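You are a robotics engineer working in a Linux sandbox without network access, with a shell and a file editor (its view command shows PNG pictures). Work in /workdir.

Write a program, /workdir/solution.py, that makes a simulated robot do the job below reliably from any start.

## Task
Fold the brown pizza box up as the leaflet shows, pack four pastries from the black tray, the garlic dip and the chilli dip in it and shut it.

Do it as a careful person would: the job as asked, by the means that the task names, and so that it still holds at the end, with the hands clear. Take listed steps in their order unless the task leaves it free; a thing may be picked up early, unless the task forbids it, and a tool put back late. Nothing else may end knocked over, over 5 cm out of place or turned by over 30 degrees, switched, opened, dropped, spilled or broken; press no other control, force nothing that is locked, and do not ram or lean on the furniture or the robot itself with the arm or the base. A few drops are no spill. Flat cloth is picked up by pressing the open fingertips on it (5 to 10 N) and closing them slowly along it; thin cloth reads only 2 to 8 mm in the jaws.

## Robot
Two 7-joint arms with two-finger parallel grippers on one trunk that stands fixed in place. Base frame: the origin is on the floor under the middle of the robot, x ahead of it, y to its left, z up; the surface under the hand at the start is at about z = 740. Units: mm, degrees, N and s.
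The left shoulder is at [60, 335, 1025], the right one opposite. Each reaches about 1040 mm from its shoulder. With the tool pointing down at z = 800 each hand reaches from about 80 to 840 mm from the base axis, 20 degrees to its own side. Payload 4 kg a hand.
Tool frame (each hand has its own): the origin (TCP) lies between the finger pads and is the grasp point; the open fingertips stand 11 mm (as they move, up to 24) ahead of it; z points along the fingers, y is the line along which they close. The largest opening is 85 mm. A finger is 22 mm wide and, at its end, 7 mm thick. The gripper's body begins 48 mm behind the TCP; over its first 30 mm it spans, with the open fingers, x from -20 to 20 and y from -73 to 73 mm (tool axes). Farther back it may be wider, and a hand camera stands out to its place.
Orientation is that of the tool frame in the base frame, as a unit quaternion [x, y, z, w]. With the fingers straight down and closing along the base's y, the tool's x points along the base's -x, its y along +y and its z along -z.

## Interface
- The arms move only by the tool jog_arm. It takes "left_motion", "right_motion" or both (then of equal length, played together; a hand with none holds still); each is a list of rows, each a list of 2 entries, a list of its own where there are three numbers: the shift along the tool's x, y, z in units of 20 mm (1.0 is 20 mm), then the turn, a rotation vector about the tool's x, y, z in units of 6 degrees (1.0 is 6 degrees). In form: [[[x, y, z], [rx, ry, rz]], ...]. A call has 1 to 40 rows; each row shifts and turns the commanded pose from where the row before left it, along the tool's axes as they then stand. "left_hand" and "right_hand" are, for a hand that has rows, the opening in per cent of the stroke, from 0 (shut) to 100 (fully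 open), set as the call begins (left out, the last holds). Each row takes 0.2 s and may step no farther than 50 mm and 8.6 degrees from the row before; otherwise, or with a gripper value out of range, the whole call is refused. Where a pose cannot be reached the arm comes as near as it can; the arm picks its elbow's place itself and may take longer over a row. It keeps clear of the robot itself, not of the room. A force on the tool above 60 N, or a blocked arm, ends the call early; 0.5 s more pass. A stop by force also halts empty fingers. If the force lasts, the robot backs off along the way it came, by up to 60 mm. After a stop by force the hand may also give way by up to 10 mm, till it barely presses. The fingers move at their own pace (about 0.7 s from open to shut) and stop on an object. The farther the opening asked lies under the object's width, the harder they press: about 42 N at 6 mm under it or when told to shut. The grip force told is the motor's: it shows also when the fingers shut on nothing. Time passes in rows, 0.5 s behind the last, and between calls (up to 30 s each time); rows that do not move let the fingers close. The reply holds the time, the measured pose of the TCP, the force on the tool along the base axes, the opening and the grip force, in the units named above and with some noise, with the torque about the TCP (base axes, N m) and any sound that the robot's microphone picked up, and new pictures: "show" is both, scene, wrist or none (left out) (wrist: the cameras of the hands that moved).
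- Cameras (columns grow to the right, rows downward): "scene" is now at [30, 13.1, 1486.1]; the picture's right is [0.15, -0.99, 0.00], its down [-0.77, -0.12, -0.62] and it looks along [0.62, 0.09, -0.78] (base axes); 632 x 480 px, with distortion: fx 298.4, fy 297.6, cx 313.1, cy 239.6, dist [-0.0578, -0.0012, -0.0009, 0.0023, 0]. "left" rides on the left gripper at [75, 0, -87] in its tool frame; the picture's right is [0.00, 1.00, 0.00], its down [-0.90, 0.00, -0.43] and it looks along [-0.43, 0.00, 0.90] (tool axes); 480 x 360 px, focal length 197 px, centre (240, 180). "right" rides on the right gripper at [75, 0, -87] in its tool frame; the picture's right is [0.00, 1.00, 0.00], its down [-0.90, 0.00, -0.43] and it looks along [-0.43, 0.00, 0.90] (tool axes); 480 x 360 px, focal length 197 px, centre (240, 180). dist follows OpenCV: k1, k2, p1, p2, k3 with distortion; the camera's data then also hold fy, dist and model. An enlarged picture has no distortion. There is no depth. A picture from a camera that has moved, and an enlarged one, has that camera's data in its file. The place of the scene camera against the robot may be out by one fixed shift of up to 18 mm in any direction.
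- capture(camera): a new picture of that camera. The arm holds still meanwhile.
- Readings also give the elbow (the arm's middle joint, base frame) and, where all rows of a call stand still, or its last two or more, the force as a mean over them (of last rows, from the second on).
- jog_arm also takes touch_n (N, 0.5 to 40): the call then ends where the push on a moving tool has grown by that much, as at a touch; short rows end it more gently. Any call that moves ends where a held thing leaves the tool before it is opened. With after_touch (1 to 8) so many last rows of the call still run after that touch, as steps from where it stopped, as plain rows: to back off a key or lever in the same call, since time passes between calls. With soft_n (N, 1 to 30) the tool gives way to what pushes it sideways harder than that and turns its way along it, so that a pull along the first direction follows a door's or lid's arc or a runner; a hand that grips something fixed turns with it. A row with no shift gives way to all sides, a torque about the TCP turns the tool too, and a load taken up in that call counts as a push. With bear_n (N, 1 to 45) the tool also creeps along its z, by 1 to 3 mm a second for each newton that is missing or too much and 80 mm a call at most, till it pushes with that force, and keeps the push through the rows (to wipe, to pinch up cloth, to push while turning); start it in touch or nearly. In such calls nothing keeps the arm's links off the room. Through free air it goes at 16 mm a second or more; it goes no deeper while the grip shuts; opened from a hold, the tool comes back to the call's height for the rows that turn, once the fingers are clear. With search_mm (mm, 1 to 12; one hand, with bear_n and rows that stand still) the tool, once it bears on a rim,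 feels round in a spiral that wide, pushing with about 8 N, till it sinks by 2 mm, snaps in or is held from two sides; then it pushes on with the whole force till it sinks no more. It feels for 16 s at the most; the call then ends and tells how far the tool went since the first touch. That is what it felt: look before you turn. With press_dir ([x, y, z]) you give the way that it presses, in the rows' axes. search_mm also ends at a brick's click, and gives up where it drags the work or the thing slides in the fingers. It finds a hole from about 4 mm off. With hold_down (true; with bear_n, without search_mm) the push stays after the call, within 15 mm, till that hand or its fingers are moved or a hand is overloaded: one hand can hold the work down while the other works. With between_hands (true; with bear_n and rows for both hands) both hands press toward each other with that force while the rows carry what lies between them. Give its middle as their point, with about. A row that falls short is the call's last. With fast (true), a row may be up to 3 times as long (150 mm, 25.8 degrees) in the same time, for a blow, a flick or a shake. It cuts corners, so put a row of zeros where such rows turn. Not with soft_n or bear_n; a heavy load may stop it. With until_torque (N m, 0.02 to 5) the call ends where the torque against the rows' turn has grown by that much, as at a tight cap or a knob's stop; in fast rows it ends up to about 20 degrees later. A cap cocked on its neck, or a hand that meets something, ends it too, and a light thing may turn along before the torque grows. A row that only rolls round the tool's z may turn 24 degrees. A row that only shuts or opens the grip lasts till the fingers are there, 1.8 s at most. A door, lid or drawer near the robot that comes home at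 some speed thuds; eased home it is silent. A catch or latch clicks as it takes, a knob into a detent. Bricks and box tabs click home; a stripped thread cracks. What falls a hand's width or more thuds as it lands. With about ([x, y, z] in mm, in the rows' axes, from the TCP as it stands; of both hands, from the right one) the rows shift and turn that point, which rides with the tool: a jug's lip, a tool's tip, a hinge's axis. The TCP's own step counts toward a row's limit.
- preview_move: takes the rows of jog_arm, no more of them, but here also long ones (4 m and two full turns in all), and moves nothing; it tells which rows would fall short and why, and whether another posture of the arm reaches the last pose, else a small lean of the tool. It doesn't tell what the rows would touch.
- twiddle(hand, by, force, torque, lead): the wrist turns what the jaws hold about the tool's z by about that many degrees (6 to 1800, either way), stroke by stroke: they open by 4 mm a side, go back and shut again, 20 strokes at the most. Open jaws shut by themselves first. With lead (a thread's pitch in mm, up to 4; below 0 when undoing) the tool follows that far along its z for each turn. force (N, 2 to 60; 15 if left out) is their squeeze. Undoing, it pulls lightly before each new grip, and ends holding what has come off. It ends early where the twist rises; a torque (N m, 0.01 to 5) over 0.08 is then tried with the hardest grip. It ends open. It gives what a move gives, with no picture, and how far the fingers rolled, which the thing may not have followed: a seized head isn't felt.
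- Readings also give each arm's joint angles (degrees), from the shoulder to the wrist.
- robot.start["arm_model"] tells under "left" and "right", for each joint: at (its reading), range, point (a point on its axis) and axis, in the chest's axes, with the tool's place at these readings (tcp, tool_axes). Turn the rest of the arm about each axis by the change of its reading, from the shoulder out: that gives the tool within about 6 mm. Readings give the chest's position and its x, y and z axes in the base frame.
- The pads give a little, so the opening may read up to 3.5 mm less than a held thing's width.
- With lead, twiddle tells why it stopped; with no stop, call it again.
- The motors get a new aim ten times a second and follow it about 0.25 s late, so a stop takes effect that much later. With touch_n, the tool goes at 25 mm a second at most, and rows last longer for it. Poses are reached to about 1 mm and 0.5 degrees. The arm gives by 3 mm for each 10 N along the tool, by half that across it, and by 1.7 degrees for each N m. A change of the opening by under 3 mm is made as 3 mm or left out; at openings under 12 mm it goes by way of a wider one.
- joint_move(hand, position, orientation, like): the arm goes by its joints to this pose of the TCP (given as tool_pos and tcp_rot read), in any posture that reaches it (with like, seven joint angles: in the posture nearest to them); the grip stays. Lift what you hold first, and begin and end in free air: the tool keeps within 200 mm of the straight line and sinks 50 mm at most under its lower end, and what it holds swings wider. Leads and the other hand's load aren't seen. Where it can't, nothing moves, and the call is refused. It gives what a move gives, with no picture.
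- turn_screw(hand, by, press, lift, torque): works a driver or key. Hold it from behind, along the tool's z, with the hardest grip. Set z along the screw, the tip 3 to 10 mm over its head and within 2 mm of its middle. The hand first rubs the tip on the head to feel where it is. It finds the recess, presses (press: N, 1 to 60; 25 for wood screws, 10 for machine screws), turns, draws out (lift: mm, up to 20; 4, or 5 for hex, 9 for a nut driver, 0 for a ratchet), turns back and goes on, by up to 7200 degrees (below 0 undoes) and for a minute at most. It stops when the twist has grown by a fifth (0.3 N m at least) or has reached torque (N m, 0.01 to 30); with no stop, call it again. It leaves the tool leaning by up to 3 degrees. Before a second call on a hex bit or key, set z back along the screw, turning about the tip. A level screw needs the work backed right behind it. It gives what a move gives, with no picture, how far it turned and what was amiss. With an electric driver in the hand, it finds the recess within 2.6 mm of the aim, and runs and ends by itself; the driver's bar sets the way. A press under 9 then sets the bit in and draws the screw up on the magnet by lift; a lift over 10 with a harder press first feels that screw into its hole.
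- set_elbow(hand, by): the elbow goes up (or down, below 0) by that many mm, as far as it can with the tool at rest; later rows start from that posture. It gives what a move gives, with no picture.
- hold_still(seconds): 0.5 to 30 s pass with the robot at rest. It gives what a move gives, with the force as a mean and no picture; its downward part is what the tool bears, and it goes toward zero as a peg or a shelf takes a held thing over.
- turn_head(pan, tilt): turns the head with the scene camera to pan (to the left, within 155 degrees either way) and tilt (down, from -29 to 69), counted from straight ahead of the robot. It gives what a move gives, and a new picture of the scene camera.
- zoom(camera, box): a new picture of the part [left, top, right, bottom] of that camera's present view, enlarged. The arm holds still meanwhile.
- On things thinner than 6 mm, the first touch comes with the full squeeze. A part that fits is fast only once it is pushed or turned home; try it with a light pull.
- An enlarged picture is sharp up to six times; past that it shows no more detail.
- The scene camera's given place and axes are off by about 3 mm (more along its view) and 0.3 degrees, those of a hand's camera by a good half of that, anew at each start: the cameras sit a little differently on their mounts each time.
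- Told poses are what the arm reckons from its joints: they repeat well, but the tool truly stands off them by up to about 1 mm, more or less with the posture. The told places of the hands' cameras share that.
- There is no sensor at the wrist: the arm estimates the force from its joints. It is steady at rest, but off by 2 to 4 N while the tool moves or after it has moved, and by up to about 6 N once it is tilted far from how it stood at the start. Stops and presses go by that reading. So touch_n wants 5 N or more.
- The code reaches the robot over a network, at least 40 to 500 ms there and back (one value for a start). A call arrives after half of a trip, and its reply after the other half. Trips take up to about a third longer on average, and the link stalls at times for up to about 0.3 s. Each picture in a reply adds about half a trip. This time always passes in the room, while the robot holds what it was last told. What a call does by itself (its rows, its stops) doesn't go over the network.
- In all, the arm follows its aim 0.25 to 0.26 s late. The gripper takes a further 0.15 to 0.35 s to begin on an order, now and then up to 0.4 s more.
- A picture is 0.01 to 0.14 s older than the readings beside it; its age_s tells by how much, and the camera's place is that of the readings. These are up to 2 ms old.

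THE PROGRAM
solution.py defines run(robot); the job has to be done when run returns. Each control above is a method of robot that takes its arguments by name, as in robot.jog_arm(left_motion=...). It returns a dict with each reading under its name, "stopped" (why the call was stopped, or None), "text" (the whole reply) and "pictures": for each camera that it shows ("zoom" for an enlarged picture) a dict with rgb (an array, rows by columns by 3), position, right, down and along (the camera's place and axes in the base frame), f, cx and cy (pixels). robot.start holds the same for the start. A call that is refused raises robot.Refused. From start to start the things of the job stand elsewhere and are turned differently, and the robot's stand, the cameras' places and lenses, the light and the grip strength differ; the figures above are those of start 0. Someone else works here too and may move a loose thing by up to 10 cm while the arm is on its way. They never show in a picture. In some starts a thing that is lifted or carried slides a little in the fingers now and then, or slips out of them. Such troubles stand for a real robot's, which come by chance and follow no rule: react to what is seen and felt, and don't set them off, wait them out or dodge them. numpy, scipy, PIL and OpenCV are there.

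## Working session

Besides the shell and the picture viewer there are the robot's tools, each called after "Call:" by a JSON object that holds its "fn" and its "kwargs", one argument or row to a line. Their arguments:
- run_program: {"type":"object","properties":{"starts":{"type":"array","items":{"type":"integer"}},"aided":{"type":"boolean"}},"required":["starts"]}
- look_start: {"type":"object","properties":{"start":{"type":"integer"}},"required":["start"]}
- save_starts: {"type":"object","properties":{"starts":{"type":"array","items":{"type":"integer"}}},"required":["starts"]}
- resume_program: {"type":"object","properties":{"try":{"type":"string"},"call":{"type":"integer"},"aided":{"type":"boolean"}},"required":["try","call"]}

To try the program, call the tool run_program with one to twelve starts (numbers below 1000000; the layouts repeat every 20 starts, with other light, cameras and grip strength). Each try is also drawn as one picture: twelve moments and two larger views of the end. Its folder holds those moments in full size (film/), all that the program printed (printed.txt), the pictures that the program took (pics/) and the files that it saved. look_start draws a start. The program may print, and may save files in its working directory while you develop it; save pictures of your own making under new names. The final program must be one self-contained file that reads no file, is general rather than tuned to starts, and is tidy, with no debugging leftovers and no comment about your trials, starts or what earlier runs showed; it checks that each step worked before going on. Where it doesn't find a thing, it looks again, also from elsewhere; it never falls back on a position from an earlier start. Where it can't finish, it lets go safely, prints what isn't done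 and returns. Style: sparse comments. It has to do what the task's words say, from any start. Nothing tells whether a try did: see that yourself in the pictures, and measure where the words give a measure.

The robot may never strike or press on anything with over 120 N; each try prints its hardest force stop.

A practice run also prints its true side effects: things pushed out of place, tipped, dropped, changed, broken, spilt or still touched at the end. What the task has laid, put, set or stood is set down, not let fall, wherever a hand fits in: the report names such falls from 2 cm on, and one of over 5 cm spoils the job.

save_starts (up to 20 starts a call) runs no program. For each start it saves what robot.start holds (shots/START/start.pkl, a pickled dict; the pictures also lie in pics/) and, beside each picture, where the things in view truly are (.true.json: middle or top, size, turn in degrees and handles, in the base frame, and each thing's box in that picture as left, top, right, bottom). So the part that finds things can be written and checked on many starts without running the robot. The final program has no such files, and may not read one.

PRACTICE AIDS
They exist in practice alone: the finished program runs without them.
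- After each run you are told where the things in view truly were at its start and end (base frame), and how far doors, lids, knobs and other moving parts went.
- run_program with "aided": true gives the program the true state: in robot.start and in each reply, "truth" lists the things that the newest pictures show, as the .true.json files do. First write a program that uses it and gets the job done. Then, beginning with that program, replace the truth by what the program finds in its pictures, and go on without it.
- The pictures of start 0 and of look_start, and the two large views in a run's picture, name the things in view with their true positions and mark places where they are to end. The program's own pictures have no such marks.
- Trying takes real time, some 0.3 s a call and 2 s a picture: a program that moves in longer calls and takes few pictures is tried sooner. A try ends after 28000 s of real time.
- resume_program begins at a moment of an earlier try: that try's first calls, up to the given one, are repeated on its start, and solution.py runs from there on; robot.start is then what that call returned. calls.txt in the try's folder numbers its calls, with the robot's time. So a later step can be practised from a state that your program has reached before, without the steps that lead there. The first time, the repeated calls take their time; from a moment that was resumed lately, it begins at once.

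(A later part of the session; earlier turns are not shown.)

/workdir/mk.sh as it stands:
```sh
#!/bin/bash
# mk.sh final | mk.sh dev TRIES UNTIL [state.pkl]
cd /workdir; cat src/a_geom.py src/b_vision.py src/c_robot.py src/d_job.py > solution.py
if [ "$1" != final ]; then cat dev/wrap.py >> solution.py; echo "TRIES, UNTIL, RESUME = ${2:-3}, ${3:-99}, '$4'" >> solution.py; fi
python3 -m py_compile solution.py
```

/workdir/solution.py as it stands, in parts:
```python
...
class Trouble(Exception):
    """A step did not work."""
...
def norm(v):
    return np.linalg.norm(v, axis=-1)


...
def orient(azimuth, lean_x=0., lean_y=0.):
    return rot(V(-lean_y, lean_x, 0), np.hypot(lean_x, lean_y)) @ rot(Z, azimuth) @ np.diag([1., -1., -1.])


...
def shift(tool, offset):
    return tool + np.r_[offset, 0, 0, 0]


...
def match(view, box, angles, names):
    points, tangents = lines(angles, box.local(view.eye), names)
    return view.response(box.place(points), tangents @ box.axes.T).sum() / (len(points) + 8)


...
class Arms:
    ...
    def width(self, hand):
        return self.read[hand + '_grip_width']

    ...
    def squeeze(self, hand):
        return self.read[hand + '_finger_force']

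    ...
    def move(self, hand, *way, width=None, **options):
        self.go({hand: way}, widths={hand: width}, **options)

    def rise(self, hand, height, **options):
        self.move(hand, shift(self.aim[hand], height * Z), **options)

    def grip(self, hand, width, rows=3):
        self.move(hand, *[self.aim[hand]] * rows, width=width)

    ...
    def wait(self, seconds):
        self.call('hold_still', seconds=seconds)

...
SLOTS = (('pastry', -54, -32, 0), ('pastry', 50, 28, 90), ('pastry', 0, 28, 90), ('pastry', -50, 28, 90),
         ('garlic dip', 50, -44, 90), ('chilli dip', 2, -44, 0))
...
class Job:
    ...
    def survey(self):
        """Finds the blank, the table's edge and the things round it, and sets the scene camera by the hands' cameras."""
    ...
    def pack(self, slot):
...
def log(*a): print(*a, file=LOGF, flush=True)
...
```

Call:
{"fn": "run_program", "kwargs": {
  "starts": [100,102,38],
  "aided": true
}}

```text
start 100: the program ran to its end; ended at 404 s after 210 calls; force stops 0; side effects: pz roll0 broken; pz roll1 broken; pz roll0 was dropped, not set down; picture: runs/048_start100/film.png
truly, at the start (base frame, mm): brown pizza box middle [574.0, 121.0, 741.0], turned 174.0 degrees; pastry middle [722.0, 479.0, 755.0], turned 80.0 degrees; brown pizza box inside top [573.0, 120.0, 743.0], turned 174.0 degrees; pastry middle [587.0, 491.0, 755.0], turned 86.0 degrees; pastry middle [655.0, 485.0, 755.0], turned 83.0 degrees; pastry middle [519.0, 498.0, 755.0], turned 89.0 degrees; garlic dip middle [555.0, -332.0, 756.0], turned 104.0 degrees; chilli dip middle [643.0, -310.0, 756.0], turned 104.0 degrees; black tray middle [621.0, 488.0, 745.0], turned 85.0 degrees; brown pizza box right lid wing middle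 [436.0, -79.0, 741.0], turned to 0.0 degrees (shut 90.0, open 0.0); brown pizza box lid middle [553.0, -87.0, 741.0], turned to 0.0 degrees (shut 90.0, open 0.0); brown pizza box right back ear middle [437.0, 28.0, 741.0], turned to 0.0 degrees (shut 90.0, open 0.0); brown pizza box lid flap middle [543.0, -184.0, 741.0], turned to 0.0 degrees (shut 90.0, open 0.0); brown pizza box back wall middle [563.0, 14.0, 741.0], turned to -0.0 degrees (shut 90.0, open 0.0); brown pizza box inner wall middle [590.0, 285.0, 741.0], turned to -0.0 degrees (shut 90.0, open 0.0); brown pizza box right front ear middle [458.0, 241.0, 741.0], turned to -0.0 degrees (shut 90.0, open 0.0)
truly, at the end (base frame, mm): brown pizza box middle [574.0, 121.0, 741.0], turned 174.0 degrees; pastry middle [638.0, 478.0, 755.0], turned 121.0 degrees; brown pizza box inside top [573.0, 120.0, 743.0], turned 174.0 degrees; pastry middle [658.0, 520.0, 754.0], turned 155.0 degrees; pastry middle [751.0, 438.0, 755.0], turned -127.0 degrees; pastry middle [727.0, 478.0, 755.0], turned 76.0 degrees; garlic dip middle [555.0, -332.0, 756.0], turned 104.0 degrees; chilli dip middle [643.0, -310.0, 756.0], turned 104.0 degrees; black tray middle [629.0, 483.0, 745.0], turned 86.0 degrees; white tray middle [599.0, -321.0, 745.0], turned 104.0 degrees; brown pizza box lid flap middle [543.0, -184.0, 741.0], turned to 0.0 degrees (shut 90.0, open 0.0); brown pizza box inner wall middle [590.0, 285.0, 741.0], turned to -0.0 degrees (shut 90.0, open 0.0); brown pizza box lid middle [553.0, -87.0, 741.0], turned to 0.0 degrees (shut 90.0, open 0.0); brown pizza box left lid wing middle [669.0, -102.0, 741.0], turned to 0.0 degrees (shut 90.0, open 0.0); brown pizza box wall top middle [587.0, 257.0, 741.0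], turned to -0.0 degrees (shut 90.0, open 0.0); brown pizza box front wall middle [584.0, 228.0, 741.0], turned to -0.0 degrees (shut 90.0, open 0.0)
truly, parts that move: brown pizza box right lid wing turns from 90 (shut) to 0 (open) degrees: 0 at the start, 0 to 0 on the way, 0 at the end; brown pizza box lid turns from 90 (shut) to 0 (open) degrees: 0 at the start, 0 to 0 on the way, 0 at the end; brown pizza box right back ear turns from 90 (shut) to 0 (open) degrees: 0 at the start, 0 to 0 on the way, 0 at the end; brown pizza box lid flap turns from 90 (shut) to 0 (open) degrees: 0 at the start, 0 to 0 on the way, 0 at the end; brown pizza box back wall turns from 90 (shut) to 0 (open) degrees: -0 at the start, -0 to -0 on the way, -0 at the end; brown pizza box inner wall turns from 90 (shut) to 0 (open) degrees: -0 at the start, -0 to -0 on the way, -0 at the end; brown pizza box right front ear turns from 90 (shut) to 0 (open) degrees: -0 at the start, -0 to -0 on the way, -0 at the end; brown pizza box left lid wing turns from 90 (shut) to 0 (open) degrees: 0 at the start, 0 to 0 on the way, 0 at the end

start 102: the program ran to its end; ended at 678 s after 344 calls; force stops 0; side effects: pz roll0 broken; picture: runs/048_start102/film.png
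truly, at the start (base frame, mm): brown pizza box middle [448.0, -27.0, 741.0], turned -180.0 degrees; pastry middle [636.0, 313.0, 755.0], turned -76.0 degrees; brown pizza box inside top [448.0, -28.0, 743.0], turned -180.0 degrees; pastry middle [569.0, 300.0, 755.0], turned -79.0 degrees; pastry middle [502.0, 288.0, 755.0], turned -82.0 degrees; pastry middle [435.0, 276.0, 755.0], turned -85.0 degrees; garlic dip middle [561.0, -423.0, 756.0], turned 97.0 degrees; chilli dip middle [650.0, -411.0, 756.0], turned 97.0 degrees; black tray middle [535.0, 294.0, 745.0], turned -80.0 degrees; brown pizza box left back ear middle [576.0, -133.0, 741.0], turned to 0.0 degrees (shut 90.0, open 0.0); brown pizza box back wall middle [449.0, -134.0, 741.0], turned to -0.0 degrees (shut 90.0, open 0.0); brown pizza box left lid wing middle [566.0, -239.0, 741.0], turned to 0.0 degrees (shut 90.0, open 0.0); brown pizza box lid middle [449.0, -236.0, 741.0], turned to 0.0 degrees (shut 90.0, open 0.0); brown pizza box inner wall middle [448.0, 138.0, 741.0], turned to -0.0 degrees (shut 90.0, open 0.0); brown pizza box left side middle [576.0, -26.0, 741.0], turned to 0.0 degrees (shut 90.0, open 0.0); brown pizza box left front ear middle [575.0, 81.0, 741.0], turned to -0.0 degrees (shut 90.0, open 0.0)
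truly, at the end (base frame, mm): brown pizza box middle [448.0, -27.0, 741.0], turned -180.0 degrees; pastry middle [435.0, 276.0, 755.0], turned -85.0 degrees; brown pizza box inside top [448.0, -28.0, 743.0], turned -180.0 degrees; pastry middle [501.0, 288.0, 755.0], turned -82.0 degrees; pastry middle [568.0, 299.0, 755.0], turned -79.0 degrees; pastry middle [634.0, 313.0, 755.0], turned -76.0 degrees; garlic dip middle [561.0, -423.0, 756.0], turned 97.0 degrees; chilli dip middle [650.0, -411.0, 756.0], turned 97.0 degrees; black tray middle [535.0, 294.0, 745.0], turned -80.0 degrees; brown pizza box left front ear middle [575.0, 81.0, 741.0], turned to -0.0 degrees (shut 90.0, open 0.0); brown pizza box inner wall middle [448.0, 138.0, 741.0], turned to -0.0 degrees (shut 90.0, open 0.0); brown pizza box wall top middle [448.0, 109.0, 741.0], turned to -0.0 degrees (shut 90.0, open 0.0); brown pizza box front wall middle [448.0, 81.0, 741.0], turned to -0.0 degrees (shut 90.0, open 0.0); brown pizza box left side middle [576.0, -26.0, 741.0], turned to 0.0 degrees (shut 90.0, open 0.0); brown pizza box lid flap middle [449.0, -333.0, 741.0], turned to 0.0 degrees (shut 90.0, open 0.0); brown pizza box right front ear middle [321.0, 80.0, 741.0], turned to -0.0 degrees (shut 90.0, open 0.0)
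truly, parts that move: brown pizza box left back ear turns from 90 (shut) to 0 (open) degrees: 0 at the start, 0 to 0 on the way, 0 at the end; brown pizza box back wall turns from 90 (shut) to 0 (open) degrees: -0 at the start, -0 to -0 on the way, -0 at the end; brown pizza box left lid wing turns from 90 (shut) to 0 (open) degrees: 0 at the start, 0 to 0 on the way, 0 at the end; brown pizza box lid turns from 90 (shut) to 0 (open) degrees: 0 at the start, 0 to 0 on the way, 0 at the end; brown pizza box inner wall turns from 90 (shut) to 0 (open) degrees: -0 at the start, -0 to -0 on the way, -0 at the end; brown pizza box left side turns from 90 (shut) to 0 (open) degrees: 0 at the start, 0 to 0 on the way, 0 at the end; brown pizza box left front ear turns from 90 (shut) to 0 (open) degrees: -0 at the start, -0 to -0 on the way, -0 at the end; brown pizza box lid flap turns from 90 (shut) to 0 (open) degrees: 0 at the start, 0 to 0 on the way, 0 at the end

start 38: the program ran to its end; ended at 584 s after 320 calls; force stops 0; side effects: pz roll2 broken; picture: runs/048_start38/film.png
truly, at the start (base frame, mm): brown pizza box middle [454.0, -78.0, 741.0], turned -5.0 degrees; pastry middle [417.0, 380.0, 755.0], turned 108.0 degrees; brown pizza box inside top [454.0, -76.0, 743.0], turned -5.0 degrees; pastry middle [615.0, 429.0, 755.0], turned 99.0 degrees; pastry middle [549.0, 412.0, 755.0], turned 102.0 degrees; pastry middle [483.0, 396.0, 755.0], turned 105.0 degrees; garlic dip middle [447.0, -390.0, 756.0], turned 115.0 degrees; chilli dip middle [529.0, -352.0, 756.0], turned 115.0 degrees; brown pizza box front wall middle [444.0, -185.0, 741.0], turned to -0.0 degrees (shut 90.0, open 0.0); brown pizza box lid flap middle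 [482.0, 228.0, 741.0], turned to 0.0 degrees (shut 90.0, open 0.0); brown pizza box wall top middle [441.0, -213.0, 741.0], turned to -0.0 degrees (shut 90.0, open 0.0); brown pizza box left side middle [327.0, -66.0, 741.0], turned to 0.0 degrees (shut 90.0, open 0.0); brown pizza box inner wall middle [438.0, -242.0, 741.0], turned to -0.0 degrees (shut 90.0, open 0.0); brown pizza box right side middle [580.0, -90.0, 741.0], turned to 0.0 degrees (shut 90.0, open 0.0); black tray middle [516.0, 404.0, 745.0], turned 104.0 degrees; brown pizza box back wall middle [464.0, 29.0, 741.0], turned to -0.0 degrees (shut 90.0, open 0.0)
truly, at the end (base frame, mm): brown pizza box middle [454.0, -78.0, 741.0], turned -5.0 degrees; pastry middle [416.0, 381.0, 755.0], turned 107.0 degrees; brown pizza box inside top [454.0, -76.0, 743.0], turned -5.0 degrees; pastry middle [499.0, 400.0, 755.0], turned 131.0 degrees; pastry middle [549.0, 414.0, 755.0], turned 101.0 degrees; pastry middle [616.0, 427.0, 755.0], turned 98.0 degrees; garlic dip middle [447.0, -390.0, 756.0], turned 115.0 degrees; chilli dip middle [529.0, -352.0, 756.0], turned 115.0 degrees; black tray middle [516.0, 404.0, 745.0], turned 104.0 degrees; brown pizza box lid flap middle [482.0, 228.0, 741.0], turned to 0.0 degrees (shut 90.0, open 0.0); brown pizza box right lid wing middle [590.0, 123.0, 741.0], turned to 0.0 degrees (shut 90.0, open 0.0); brown pizza box lid middle [473.0, 131.0, 741.0], turned to 0.0 degrees (shut 90.0, open 0.0); white tray middle [488.0, -371.0, 745.0], turned 115.0 degrees; brown pizza box left lid wing middle [357.0, 145.0, 741.0], turned to 0.0 degrees (shut 90.0, open 0.0); box leaflet middle [782.0, 47.0, 873.0], turned -81.0 degrees; brown pizza box right back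 ear middle [590.0, 17.0, 741.0], turned to 0.0 degrees (shut 90.0, open 0.0)
truly, parts that move: brown pizza box front wall turns from 90 (shut) to 0 (open) degrees: -0 at the start, -0 to -0 on the way, -0 at the end; brown pizza box lid flap turns from 90 (shut) to 0 (open) degrees: 0 at the start, 0 to 0 on the way, 0 at the end; brown pizza box wall top turns from 90 (shut) to 0 (open) degrees: -0 at the start, -0 to -0 on the way, -0 at the end; brown pizza box left side turns from 90 (shut) to 0 (open) degrees: 0 at the start, 0 to 0 on the way, 0 at the end; brown pizza box inner wall turns from 90 (shut) to 0 (open) degrees: -0 at the start, -0 to -0 on the way, -0 at the end; brown pizza box right side turns from 90 (shut) to 0 (open) degrees: 0 at the start, 0 to 0 on the way, 0 at the end; brown pizza box back wall turns from 90 (shut) to 0 (open) degrees: -0 at the start, -0 to -0 on the way, -0 at the end; brown pizza box left front ear turns from 90 (shut) to 0 (open) degrees: -0 at the start, -0 to -0 on the way, -0 at the end
```

```bash
cd /workdir; for d in runs/048_*; do echo $d; grep SERIES $d/log.txt | cut -c8-330; rm -rf $d/pics; done
```

```text
runs/048_start100
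(35.6,) 776 42.0h13 40.0h21 39.6!h20 39.6h21 39.6h21 39.6h21 39.3h20 39.6h21 39.6h21 39.6h21 39.6h20 39.6h21 39.6h22 39.6h20
(35.2, 32.1) 770 41.2>36.0/14h-6 38.0!>36.0/15h-2t4 38.0>36.0/15h-2t4 38.0!>36.0/15h-2t4 38.4>36.4/14h-2t4 38.0!>36.0/14h-2t4 38.0>36.4/15h-2t5 38.0>36.4/15h-2t4 38.0>36.4/15h-2t4 38.0>36.4/15h-2t4 38.0>36.4/15h-2t4 37.6>36.0/16h-2t4 38.0>36.4/14h-2t5 38.0!>36.0/15h-2t4
runs/048_start102
(35.0,) 776 35.5h2 35.5h2 34.7h1 35.1h2 35.5h2 35.5h2 35.5h1 35.1h0 35.1h1 35.1h1 35.5h1 35.5h1 35.1h0 35.1h1
(35.3,) 771 35.1h-0 35.1h-0 35.1h-1 35.5h-1 35.5h-1 35.5h-1 35.5h-2 35.5h-1 35.5h-3 35.9h-2 35.9h-2 35.1h1 35.1h1 35.1h1
(35.6,) 771 35.9h-36 35.9h-36 35.9h-36 35.9h-36 35.9h-36 35.9h-36 35.9h-35 35.9h-36 35.9h-35 35.1h-0 35.5h-1 35.5h-2 35.5h-2 35.5h-2
(35.2, 32.1) 771 35.9>32.0/4h-3 35.9>32.0/3h-3 35.5T 35.5>32.8/0h-5 35.5>32.8/0h-36 35.5>32.8/0h-36 35.5>32.8/0h-36 35.5>32.0/1h-4 34.7>32.4/1h-4 35.1>32.4/0h-5 35.1>32.4/1h-5 35.1>32.4/0h-4 35.1>32.8/1h-4 35.5>32.8/0h-4
runs/048_start38
(35.0,) 776 35.5h1 36.0h2 35.3h2 35.5h1 35.5h2 35.3h3 35.3h3 35.5h2 36.0h2 35.3h3 35.3h3 35.5h3 36.0h2 35.3h3
(35.6,) 770 43.9h-2 43.2!h-1 43.2!h-1 43.2!h-1 43.2h-1 43.2h-1 43.2h-1 43.7h-1 43.7h-1 43.2h-2 43.2h-1 43.2h-1 43.2!h-1 43.2!h-1
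(35.2, 32.1) 776 35.5>32.9/2h-1 36.0>32.9/3h-1 36.0>33.1/3h-0 35.3>33.1/3h0 35.3>33.1/3h-0 35.5>33.1/3h-0 35.5>33.1/2h-0 35.5>33.1/3h0 35.5>33.1/2h-0 35.5>33.1/2h-0 35.5>33.1/2h0 35.5>32.9/3h0 36.0>32.9/2h0 36.0>33.1/2h0
```

```bash
cd /workdir; grep -n -E "TROUBLE|left the tool|SERIES|seek|stopped" runs/048_start100/log.txt | cut -c1-260 | head -20; sed -n 14,50p runs/048_start100/log.txt | sed 's/jog_arm pack:[0-9]*>take:[0-9]*//' | cut -c1-230
```

```text
13:#13 t=36 zoom pack:1296>seek:1187>scene:666 
28:#28 t=68 zoom pack:1296>seek:1187>scene:666 
32:#32 t=80 zoom pack:1296>seek:1187>scene:666 
107:SERIES (35.6,) 776 42.0h13 40.0h21 39.6!h20 39.6h21 39.6h21 39.6h21 39.3h20 39.6h21 39.6h21 39.6h21 39.6h20 39.6h21 39.6h22 39.6h20
109:#108 t=224 zoom pack:1296>seek:1187>scene:666 
211:SERIES (35.2, 32.1) 770 41.2>36.0/14h-6 38.0!>36.0/15h-2t4 38.0>36.0/15h-2t4 38.0!>36.0/15h-2t4 38.4>36.4/14h-2t4 38.0!>36.0/14h-2t4 38.0>36.4/15h-2t5 38.0>36.4/15h-2t4 38.0>36.4/15h-2t4 38.0>36.4/15h-2t4 38.0>36.4/15h-2t4 37.6>36.0/16h-2t4 38.0>36.4/14h-2
#14 t=41 jog_arm pack:1300>travel:1281 r p=[ 573.6 -281.6  890.     0.     0.     0. ] lag=[-0.7 -0.8 -0.4] F=[ 0.9 -1.1 -0.5] w=85.2 g=0.0 
#15 t=45 >travel:1281 l p=[586.3 508.  821.1 -92.5   0.    0. ] lag=[ 0.4  0.3 -1. ] F=[-1.9 -1.7 -1.2] w=54.3 g=0.1 
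#16 t=46  l p=[587.5 492.  816.1 -93.7   0.    0. ] lag=[ 0.8  0.1 -0.7] F=[-3.2 -0.2 -1.3] w=54.3 g=0.0 
#17 t=48  l p=[587.5 492.  771.1 -93.7  -0.   -0. ] lag=[ 0.8 -0.2 -1.1] F=[-2.   0.2 -1.7] w=54.3 g=0.0 
#18 t=49  l p=[586.3 492.1 771.1 -93.7   0.    0. ] lag=[ 1.2 -0.1 -0.9] F=[-1.2  0.8 -2.1] w=50.4 g=0.1 
#19 t=51  l p=[586.3 492.1 771.1 -93.7   0.    0. ] lag=[ 1.2 -0.1 -1. ] F=[-1.2  0.7 -2.1] w=35.6 g=0.1 
#20 t=55  l p=[586.3 492.1 807.1 -93.7   0.    0. ] lag=[ 0.8  0.3 -1. ] F=[-0.5 -2.  -3. ] w=35.6 g=0.1 
#21 t=56  l p=[586.3 492.1 772.1 -93.7   0.    0. ] lag=[ 0.6 -0.2 -1.2] F=[-0.5 -1.1 -1. ] w=35.6 g=0.3 
#22 t=58  l p=[586.3 492.1 772.1 -93.7   0.    0. ] lag=[ 0.5 -0.3 -1.3] F=[-0.6 -1.2 -1.1] w=50.4 g=0.0 
#23 t=58  l p=[587.5 492.  771.1 -93.7   0.    0. ] lag=[ 1.  -0.2 -1.3] F=[-1.2  0.1 -2.1] w=50.4 g=0.2 
#24 t=60  l p=[587.5 492.  771.1 -93.7   0.    0. ] lag=[ 1.  -0.2 -1.3] F=[-1.2  0.2 -2. ] w=35.6 g=0.4 
#25 t=64  l p=[587.5 492.  807.1 -93.7   0.    0. ] lag=[ 0.6  0.2 -1.2] F=[-2.  -1.4 -1.3] w=35.6 g=0.5 
#26 t=66  l p=[587.5 492.  772.1 -93.7   0.    0. ] lag=[4.6 0.4 9.4] F=[-2.5 -1.4 15.1] w=36.8 g=4.5 
#27 t=68  l p=[587.5 492.  772.1 -93.7   0.    0. ] lag=[ 4.9  0.6 11.4] F=[-2.6 -0.8 -0.1] w=50.4 g=0.0 
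#28 t=68 zoom pack:1296>seek:1187>scene:666 
#29 t=75 >travel:1281 l p=[516.8 478.  821.1  90.9   0.    0. ] lag=[ -2.5  -0.2 -10.4] F=[ 0.6 -2.  -1.2] w=54.9 g=0.1 
#30 t=79 >make_room:1267 l p=[520.5 498.  815.2  -0.8   0.    0. ] lag=[ -2.7  -0.8 -11.3] F=[-0.6 -0.4 -3.7] w=80.9 g=0.1 
#31 t=80 >make_room:1267 l p=[520.5 498.  770.2  -0.8  -0.   -0. ] lag=[ -4.4  -0.4 -10.9] F=[-0.9 -1.6 -1.3] w=80.9 g=0.0 
#32 t=80 zoom pack:1296>seek:1187>scene:666 
#33 t=85 >travel:1281 l p=[719.4 460.2 821.1  81.6   0.    0. ] lag=[-1.2 -0.8  0.9] F=[-1.9  0.2 -1.3] w=55.6 g=5.3 
#34 t=89 >travel:1281 l p=[731.7 458.1 821.1  82.6   0.    0. ] lag=[-1.3  0.8  0.2] F=[-1.5 -2.1 -0.9] w=55.6 g=5.5 
#35 t=90  l p=[734.  476.  821.1  82.3   0.    0. ] lag=[-0.9  0.   1.2] F=[-0.4 -1.  -2.3] w=55.6 g=4.7 
#36 t=92  l p=[734.  476.  776.1  82.3  -0.   -0. ] lag=[0.4 0.6 4.4] F=[-1.3 -0.4  2.7] w=55.6 g=6.2 
#37 t=93  l p=[735.2 475.8 776.1  82.3   0.    0. ] lag=[-0.3  0.7  4.6] F=[-2.4 -0.7  3.3] w=52.8 g=10.0 
#38 t=95  l p=[735.2 475.8 776.1  82.3   0.    0. ] lag=[0.8 0.5 6. ] F=[-2.2 -0.5  5.5] w=42.0 g=23.3 
#39 t=99  l p=[735.2 475.8 812.1  82.3   0.    0. ] lag=[-1.1  0.7  0.8] F=[-2.3 -0.1 -1.7] w=39.6 g=15.5 
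#40 t=100  l p=[735.2 475.8 777.1  82.3   0.    0. ] lag=[-0.2  1.2  4. ] F=[-1.4  0.5  3.2] w=39.6 g=15.8 
#41 t=102  l p=[735.2 475.8 777.1  82.3   0.    0. ] lag=[-0.2  1.   4.5] F=[-1.2 -0.2 -1.1] w=50.4 g=0.1 
#42 t=103  l p=[734.  476.  776.1  82.3   0.    0. ] lag=[-0.6 -0.3  1. ] F=[-1.2 -0.1 -1.8] w=50.4 g=0.6 
#43 t=104  l p=[734.  476.  776.1  82.3   0.    0. ] lag=[-1.5  0.6  1.6] F=[-0.5  0.  -1.1] w=40.0 g=12.4 
#44 t=109  l p=[734.  476.  812.1  82.3   0.    0. ] lag=[-0.8  0.3  0.7] F=[-0.8  1.3 -2.1] w=40.0 g=12.9 
#45 t=110  l p=[734.  476.  777.1  82.3   0.    0. ] lag=[-1.1  0.7  1. ] F=[-0.4 -2.4 -1.4] w=40.0 g=12.8 
#46 t=111  l p=[734.  476.  777.1  82.3   0.    0. ] lag=[-1.3  0.6  0.9] F=[-0.7 -2.5 -1.8] w=49.7 g=0.0 
#47 t=112  l p=[732.8 476.2 776.1  82.3   0.    0. ] lag=[-0.9  0.6  1.2] F=[-1.3 -1.7 -1.5] w=50.1 g=0.6 
#48 t=114  l p=[732.8 476.2 776.1  82.3   0.    0. ] lag=[-0.8  0.6  1.4] F=[-1.  -1.7 -0.3] w=39.6 g=13.2 
#49 t=119  l p=[732.8 476.2 812.1  82.3   0.    0. ] lag=[-1.3  0.3  0.7] F=[-2.2 -1.5 -2. ] w=39.6 g=13.2 
#50 t=120  l p=[732.8 476.2 777.1  82.3   0.    0. ] lag=[-0.7  0.1  1.3] F=[-2.7 -2.1  0.2] w=39.6 g=13.5 
```

```bash
cd /workdir; grep -n -E "TROUBLE|left the tool|seek|stopped" runs/048_start38/log.txt | cut -c1-300 | head; n=$(grep -n "left the tool" runs/048_start38/log.txt | head -1 | cut -d: -f1); sed -n "$((n-8)),$((n+5))p" runs/048_start38/log.txt | sed 's/jog_arm pack:[0-9]*>take:[0-9]*//' | cut -c1-260
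```

```text
13:#13 t=35 zoom pack:1296>seek:1187>scene:666 
90:#89 t=172 zoom pack:1296>seek:1187>scene:666 
139:#138 t=261 zoom pack:1296>seek:1187>scene:666 
140:#139 t=261 zoom pack:1296>seek:1187>scene:666 
141:#140 t=269 joint_move pack:1296>seek:1185>park:670 
142:#141 t=272 joint_move pack:1296>seek:1185>park:670 
143:#142 t=272 zoom pack:1296>seek:1187>scene:666 
219:#217 t=419 zoom pack:1296>seek:1187>scene:666 
235:#233 t=448 jog_arm pack:1301>take:1248 l p=[616.  430.5 777.1 -81.    0.    0. ] lag=[ 0.1 -0.6  0.2] F=[-0.1 -0.2  0.5] w=32.9 g=2.6 >> stopped in row 3 (left hand): the held thing left the tool; the commanded pose is now the measured one
#225 t=436  l p=[614.8 430.3 812.1 -81.    0.    0. ] lag=[-0.  -0.3  0. ] F=[0.8 0.1 0.2] w=32.9 g=2.8 
#226 t=437  l p=[614.8 430.3 777.1 -81.    0.    0. ] lag=[ 0.6 -0.2  0.2] F=[0.  1.2 0.7] w=32.9 g=2.3 
#227 t=438  l p=[614.8 430.3 777.1 -81.    0.    0. ] lag=[ 0.4 -0.2  0.1] F=[-0.2  1.   1.1] w=50.4 g=0.1 
#228 t=439  l p=[616.  430.5 776.1 -81.    0.    0. ] lag=[ 0.1 -0.3 -0.2] F=[-0.8  1.8  0.8] w=50.4 g=0.1 
#229 t=440  l p=[616.  430.5 776.1 -81.    0.    0. ] lag=[ 0.2 -0.3  0.9] F=[-1.2  1.9 -0.1] w=36.0 g=0.8 
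#230 t=441  l p=[616.  430.5 781.1 -81.    0.    0. ] lag=[-0.3 -0.3  0.2] F=[-1.5  1.1 -1.4] w=36.0 g=0.8 
#231 t=443  l p=[616.  430.5 781.1 -81.    0.    0. ] lag=[-0.2 -0.3  0.1] F=[-1.4  1.1 -1.1] w=32.9 g=3.1 
#232 t=447  l p=[616.  430.5 812.1 -81.    0.    0. ] lag=[-0.3 -0.1  0.2] F=[-0.1  0.2  0.2] w=32.9 g=2.9 
#233 t=448  l p=[616.  430.5 777.1 -81.    0.    0. ] lag=[ 0.1 -0.6  0.2] F=[-0.1 -0.2  0.5] w=32.9 g=2.6 >> stopped in row 3 (left hand): the held thing left the tool; the commanded pose is now the measured one
#234 t=449  l p=[616.  430.5 777.1 -81.    0.    0. ] lag=[ 0.1 -0.6  0.2] F=[ 0.  -0.4  0.9] w=32.9 g=2.9 
#235 t=450  l p=[616.  430.5 777.1 -81.    0.    0. ] lag=[0.  0.2 0. ] F=[-0.5 -1.  -0.3] w=49.7 g=0.0 
#236 t=451  l p=[617.2 430.7 776.1 -81.    0.    0. ] lag=[-0.5 -0.1 -0.1] F=[-0.6  0.4  0.5] w=49.7 g=0.0 
#237 t=452  l p=[617.2 430.7 776.1 -81.    0.    0. ] lag=[-0.5 -0.1 -0.1] F=[-0.8  0.3  0.6] w=36.0 g=0.6 
#238 t=453  l p=[617.2 430.7 781.1 -81.    0.    0. ] lag=[-0.6 -0.1 -0.5] F=[-0.3  0.8  0.6] w=36.0 g=0.5 
```

```bash
cd /workdir
cat > dev/q4.py <<'E'

def run(robot):
    job = Job(robot); job.survey(); arms = job.arms
    used, plan = [], [(30.5,), (29.5,), (28.5,), (27,)]
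    outside = job.outside
    job.outside = lambda *a: [t for t in outside(*a) if all(norm(t[:2] - u[:2]) > 25 for u in used)]
    def probe(hand, tool, opening, width):
        used.append(tool); seq = plan.pop(0)
        arms.move(hand, shift(tool, 45 * Z), width=opening)
        arms.move(hand, shift(tool, 30 * Z), tool, step=10)
        across, out = orient(*tool[3:])[:, 1], []
        for k in range(10):
            at = shift(tool, across * (1.2, 0, -1.2, 0)[k % 4])
            arms.move(hand, at, width=width + 14)
            t0 = arms.read['t']; arms.grip(hand, seq[0], 1)
            s = f"{arms.width(hand):.1f}/{arms.squeeze(hand):.0f}" + ('!' if arms.read['t'] - t0 > 2 else '')
            for _ in range(2):
                arms.wait(.5); s += f",{arms.width(hand):.1f}/{arms.squeeze(hand):.0f}"
            arms.grip(hand, width + 14, 1)
            out.append(s)
        log('SERIES', seq, f'{tool[2]:.0f}', *out)
        arms.rise(hand, 80)
        raise Trouble('done')
    job.grip_lightly = probe
    for k in range(4):
        with contextlib.suppress(Trouble):
            job.pack(SLOTS[k])
E
./mk.sh dev 1 && cat dev/q4.py >> solution.py
```

```text
(no output)
```

Call:
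{"fn": "run_program", "kwargs": {
  "starts": [100,102],
  "aided": true
}}

```text
start 100: the program ran to its end; ended at 302 s after 234 calls; force stops 0; side effects: pz roll0 broken; picture: runs/049_start100/film.png
truly, at the start (base frame, mm): brown pizza box middle [574.0, 121.0, 741.0], turned 174.0 degrees; pastry middle [722.0, 479.0, 755.0], turned 80.0 degrees; brown pizza box inside top [573.0, 120.0, 743.0], turned 174.0 degrees; pastry middle [587.0, 491.0, 755.0], turned 86.0 degrees; pastry middle [655.0, 485.0, 755.0], turned 83.0 degrees; pastry middle [519.0, 498.0, 755.0], turned 89.0 degrees; garlic dip middle [555.0, -332.0, 756.0], turned 104.0 degrees; chilli dip middle [643.0, -310.0, 756.0], turned 104.0 degrees; black tray middle [621.0, 488.0, 745.0], turned 85.0 degrees; brown pizza box right lid wing middle [436.0, -79.0, 741.0], turned to 0.0 degrees (shut 90.0, open 0.0); brown pizza box lid middle [553.0, -87.0, 741.0], turned to 0.0 degrees (shut 90.0, open 0.0); brown pizza box right back ear middle [437.0, 28.0, 741.0], turned to 0.0 degrees (shut 90.0, open 0.0); brown pizza box lid flap middle [543.0, -184.0, 741.0], turned to 0.0 degrees (shut 90.0, open 0.0); brown pizza box back wall middle [563.0, 14.0, 741.0], turned to -0.0 degrees (shut 90.0, open 0.0); brown pizza box inner wall middle [590.0, 285.0, 741.0], turned to -0.0 degrees (shut 90.0, open 0.0); brown pizza box right front ear middle [458.0, 241.0, 741.0], turned to -0.0 degrees (shut 90.0, open 0.0)
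truly, at the end (base frame, mm): brown pizza box middle [574.0, 121.0, 741.0], turned 174.0 degrees; pastry middle [725.0, 478.0, 755.0], turned 80.0 degrees; brown pizza box inside top [573.0, 120.0, 743.0], turned 174.0 degrees; pastry middle [587.0, 492.0, 755.0], turned 86.0 degrees; pastry middle [657.0, 486.0, 755.0], turned 83.0 degrees; pastry middle [521.0, 497.0, 755.0], turned 89.0 degrees; garlic dip middle [555.0, -332.0, 756.0], turned 104.0 degrees; chilli dip middle [643.0, -310.0, 756.0], turned 104.0 degrees; white tray middle [599.0, -321.0, 745.0], turned 104.0 degrees; black tray middle [621.0, 488.0, 745.0], turned 85.0 degrees; brown pizza box lid flap middle [543.0, -184.0, 741.0], turned to 0.0 degrees (shut 90.0, open 0.0); brown pizza box lid middle [553.0, -87.0, 741.0], turned to 0.0 degrees (shut 90.0, open 0.0); brown pizza box left lid wing middle [669.0, -102.0, 741.0], turned to 0.0 degrees (shut 90.0, open 0.0); brown pizza box inner wall middle [590.0, 285.0, 741.0], turned to -0.0 degrees (shut 90.0, open 0.0); brown pizza box wall top middle [587.0, 257.0, 741.0], turned to -0.0 degrees (shut 90.0, open 0.0); brown pizza box right lid wing middle [436.0, -79.0, 741.0], turned to 0.0 degrees (shut 90.0, open 0.0)
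truly, parts that move: brown pizza box right lid wing turns from 90 (shut) to 0 (open) degrees: 0 at the start, 0 to 0 on the way, 0 at the end; brown pizza box lid turns from 90 (shut) to 0 (open) degrees: 0 at the start, 0 to 0 on the way, 0 at the end; brown pizza box right back ear turns from 90 (shut) to 0 (open) degrees: 0 at the start, 0 to 0 on the way, 0 at the end; brown pizza box lid flap turns from 90 (shut) to 0 (open) degrees: 0 at the start, 0 to 0 on the way, 0 at the end; brown pizza box back wall turns from 90 (shut) to 0 (open) degrees: -0 at the start, -0 to -0 on the way, -0 at the end; brown pizza box inner wall turns from 90 (shut) to 0 (open) degrees: -0 at the start, -0 to -0 on the way, -0 at the end; brown pizza box right front ear turns from 90 (shut) to 0 (open) degrees: -0 at the start, -0 to -0 on the way, -0 at the end; brown pizza box left lid wing turns from 90 (shut) to 0 (open) degrees: 0 at the start, 0 to 0 on the way, 0 at the end

start 102: the program ran to its end; ended at 293 s after 192 calls; force stops 0; side effects: pz roll1 broken; picture: runs/049_start102/film.png
truly, at the start (base frame, mm): brown pizza box middle [448.0, -27.0, 741.0], turned -180.0 degrees; pastry middle [636.0, 313.0, 755.0], turned -76.0 degrees; brown pizza box inside top [448.0, -28.0, 743.0], turned -180.0 degrees; pastry middle [569.0, 300.0, 755.0], turned -79.0 degrees; pastry middle [502.0, 288.0, 755.0], turned -82.0 degrees; pastry middle [435.0, 276.0, 755.0], turned -85.0 degrees; garlic dip middle [561.0, -423.0, 756.0], turned 97.0 degrees; chilli dip middle [650.0, -411.0, 756.0], turned 97.0 degrees; black tray middle [535.0, 294.0, 745.0], turned -80.0 degrees; brown pizza box left back ear middle [576.0, -133.0, 741.0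], turned to 0.0 degrees (shut 90.0, open 0.0); brown pizza box back wall middle [449.0, -134.0, 741.0], turned to -0.0 degrees (shut 90.0, open 0.0); brown pizza box left lid wing middle [566.0, -239.0, 741.0], turned to 0.0 degrees (shut 90.0, open 0.0); brown pizza box lid middle [449.0, -236.0, 741.0], turned to 0.0 degrees (shut 90.0, open 0.0); brown pizza box inner wall middle [448.0, 138.0, 741.0], turned to -0.0 degrees (shut 90.0, open 0.0); brown pizza box left side middle [576.0, -26.0, 741.0], turned to 0.0 degrees (shut 90.0, open 0.0); brown pizza box left front ear middle [575.0, 81.0, 741.0], turned to -0.0 degrees (shut 90.0, open 0.0)
truly, at the end (base frame, mm): brown pizza box middle [448.0, -27.0, 741.0], turned -180.0 degrees; pastry middle [628.0, 294.0, 754.0], turned -74.0 degrees; brown pizza box inside top [448.0, -28.0, 743.0], turned -180.0 degrees; pastry middle [567.0, 300.0, 755.0], turned -78.0 degrees; pastry middle [501.0, 288.0, 755.0], turned -81.0 degrees; pastry middle [435.0, 276.0, 755.0], turned -85.0 degrees; garlic dip middle [561.0, -423.0, 756.0], turned 97.0 degrees; chilli dip middle [650.0, -411.0, 756.0], turned 97.0 degrees; black tray middle [536.0, 294.0, 745.0], turned -80.0 degrees; brown pizza box left front ear middle [575.0, 81.0, 741.0], turned to -0.0 degrees (shut 90.0, open 0.0); brown pizza box inner wall middle [448.0, 138.0, 741.0], turned to -0.0 degrees (shut 90.0, open 0.0); brown pizza box wall top middle [448.0, 109.0, 741.0], turned to -0.0 degrees (shut 90.0, open 0.0); brown pizza box front wall middle [448.0, 81.0, 741.0], turned to -0.0 degrees (shut 90.0, open 0.0); brown pizza box left side middle [576.0, -26.0, 741.0], turned to 0.0 degrees (shut 90.0, open 0.0); brown pizza box right front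 ear middle [321.0, 80.0, 741.0], turned to -0.0 degrees (shut 90.0, open 0.0); brown pizza box lid flap middle [449.0, -333.0, 741.0], turned to 0.0 degrees (shut 90.0, open 0.0)
truly, parts that move: brown pizza box left back ear turns from 90 (shut) to 0 (open) degrees: 0 at the start, 0 to 0 on the way, 0 at the end; brown pizza box back wall turns from 90 (shut) to 0 (open) degrees: -0 at the start, -0 to -0 on the way, -0 at the end; brown pizza box left lid wing turns from 90 (shut) to 0 (open) degrees: 0 at the start, 0 to 0 on the way, 0 at the end; brown pizza box lid turns from 90 (shut) to 0 (open) degrees: 0 at the start, 0 to 0 on the way, 0 at the end; brown pizza box inner wall turns from 90 (shut) to 0 (open) degrees: -0 at the start, -0 to -0 on the way, -0 at the end; brown pizza box left side turns from 90 (shut) to 0 (open) degrees: 0 at the start, 0 to 0 on the way, 0 at the end; brown pizza box left front ear turns from 90 (shut) to 0 (open) degrees: -0 at the start, -0 to -0 on the way, -0 at the end; brown pizza box lid flap turns from 90 (shut) to 0 (open) degrees: 0 at the start, 0 to 0 on the way, 0 at the end
```

```bash
cd /workdir; for d in runs/049_*; do echo $d; grep SERIES $d/log.txt | cut -c8-330; rm -rf $d/pics; done
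```

```text
runs/049_start100
(30.5,) 771 31.6/3,31.6/3,31.6/3 31.6/3,31.6/3,31.6/4 31.6/3,31.6/4,31.6/4 31.6/3,31.6/3,31.6/3 31.6/4,31.6/4,31.6/4 31.6/3,31.6/4,31.6/3 31.6/4,31.6/4,31.6/4 31.6/3,31.6/3,31.6/4 31.6/4,31.6/4,31.6/4 31.6/4,31.6/4,31.6/4
(29.5,) 771 30.8/5,30.8/5,30.8/5 31.2/4,31.2/4,31.2/4 31.2/4,31.2/4,31.2/4 31.2/5,31.2/4,31.2/4 31.2/4,31.2/4,31.2/4 30.8/4,32.0/1,30.0/2 30.4/2,30.4/2,30.4/2 30.0/2,30.4/2,30.4/3 30.0/2!,30.0/2,30.0/2 30.4/2,30.4/2,30.4/2
(28.5,) 776 28.3/9,30.4/4,29.2/18 29.2/1,29.2/1,29.2/1 28.3/1,28.3/1,28.3/1 28.9/1,28.9/1,28.9/0 29.2/1,28.9/1,28.9/1 27.2/2,27.6/2,27.6/2 28.3/1,28.9/1,28.9/1 28.9/1,28.9/0,28.9/1 29.2/1,29.2/1,29.2/1 27.2/3,27.2/2,27.2/3
(27,) 776 29.6/8,29.6/8,29.6/7 29.6/8,29.6/8,29.6/8 29.6/7,29.6/7,29.6/8 29.6/7,29.6/8,29.6/7 29.6/7,29.6/8,29.6/8 29.6/8,29.6/8,29.6/7 29.6/7,29.6/8,29.6/7 29.6/7,29.6/8,29.6/8 29.6/6,29.6/7,29.6/7 29.6/7,29.6/8,29.6/8
runs/049_start102
(30.5,) 776 31.6/4,31.6/4,31.6/3 31.6/4,31.6/4,31.6/4 31.2/4,31.2/4,31.2/5 31.2/4,31.6/4,31.6/4 31.2/4,31.2/4,31.2/4 30.8/5,30.8/5,30.8/5 31.6/4,31.6/4,31.6/4 31.6/3,31.6/4,31.6/4 31.6/4,31.6/4,31.6/4 31.6/4,31.6/4,31.6/4
(29.5,) 771 30.8/4,30.8/5,30.8/5 30.8/5,30.8/5,30.8/5 30.8/4,30.8/4,30.8/4 31.2/4,31.2/4,31.2/4 31.2/4,31.2/4,31.2/4 31.2/4,31.2/4,31.2/4 31.2/4,31.2/4,31.2/4 31.2/4,31.2/4,31.2/4 31.2/4,31.2/5,31.2/4 31.2/4,31.2/4,31.2/4
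(28.5,) 771 30.4/5,30.4/6,30.4/6 28.9/1!,28.9/1,28.9/1 28.9/1,28.9/0,28.9/0 28.9/1,28.9/1,28.9/1 28.9/0,28.9/0,28.9/0 29.2/0,29.2/0,29.2/1 29.2/0,29.2/0,29.2/0 29.2/0,29.2/0,29.2/1 28.5/0,28.5/1,28.5/1 28.9/0,28.9/1,28.9/1
```

```bash
cd /workdir
sed -i 's/\[(30.5,), (29.5,), (28.5,), (27,)\]/[(30.5,)] * 4/; s/range(10)/range(20)/; s/for _ in range(2):/for _ in range(1):/' dev/q4.py
./mk.sh dev 1 && cat dev/q4.py >> solution.py
cat > dev/ser.py <<'E'
import sys,glob,re,shutil
for d in sorted(glob.glob(f'/workdir/runs/{sys.argv[1]}_*')):
    print(d[-12:]); shutil.rmtree(d+'/pics',ignore_errors=True)
    for l in open(d+'/log.txt'):
        if l.startswith('SERIES'):
            head,rest=re.match(r'SERIES (\(.*?\) \d+) (.*)',l).groups(); reps=rest.split(); first=[float(x) for x in re.findall(r'([\d.]+)/([\d.]+)',reps[0])[-1]]
            out=''
            for r in reps:
                v=[(float(a),float(b)) for a,b in re.findall(r'([\d.]+)/([\d.]+)',r)]
                odd='!' in r or any(abs(a-first[0])>.9 or abs(b-first[1])>1.6 for a,b in v)
                out+=f' {r} ' if odd and out.count(',')<3 else 'x' if odd else '.'
            print(' ',head,reps[0],out,reps[-1])
E
```

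```text
(no output)
```

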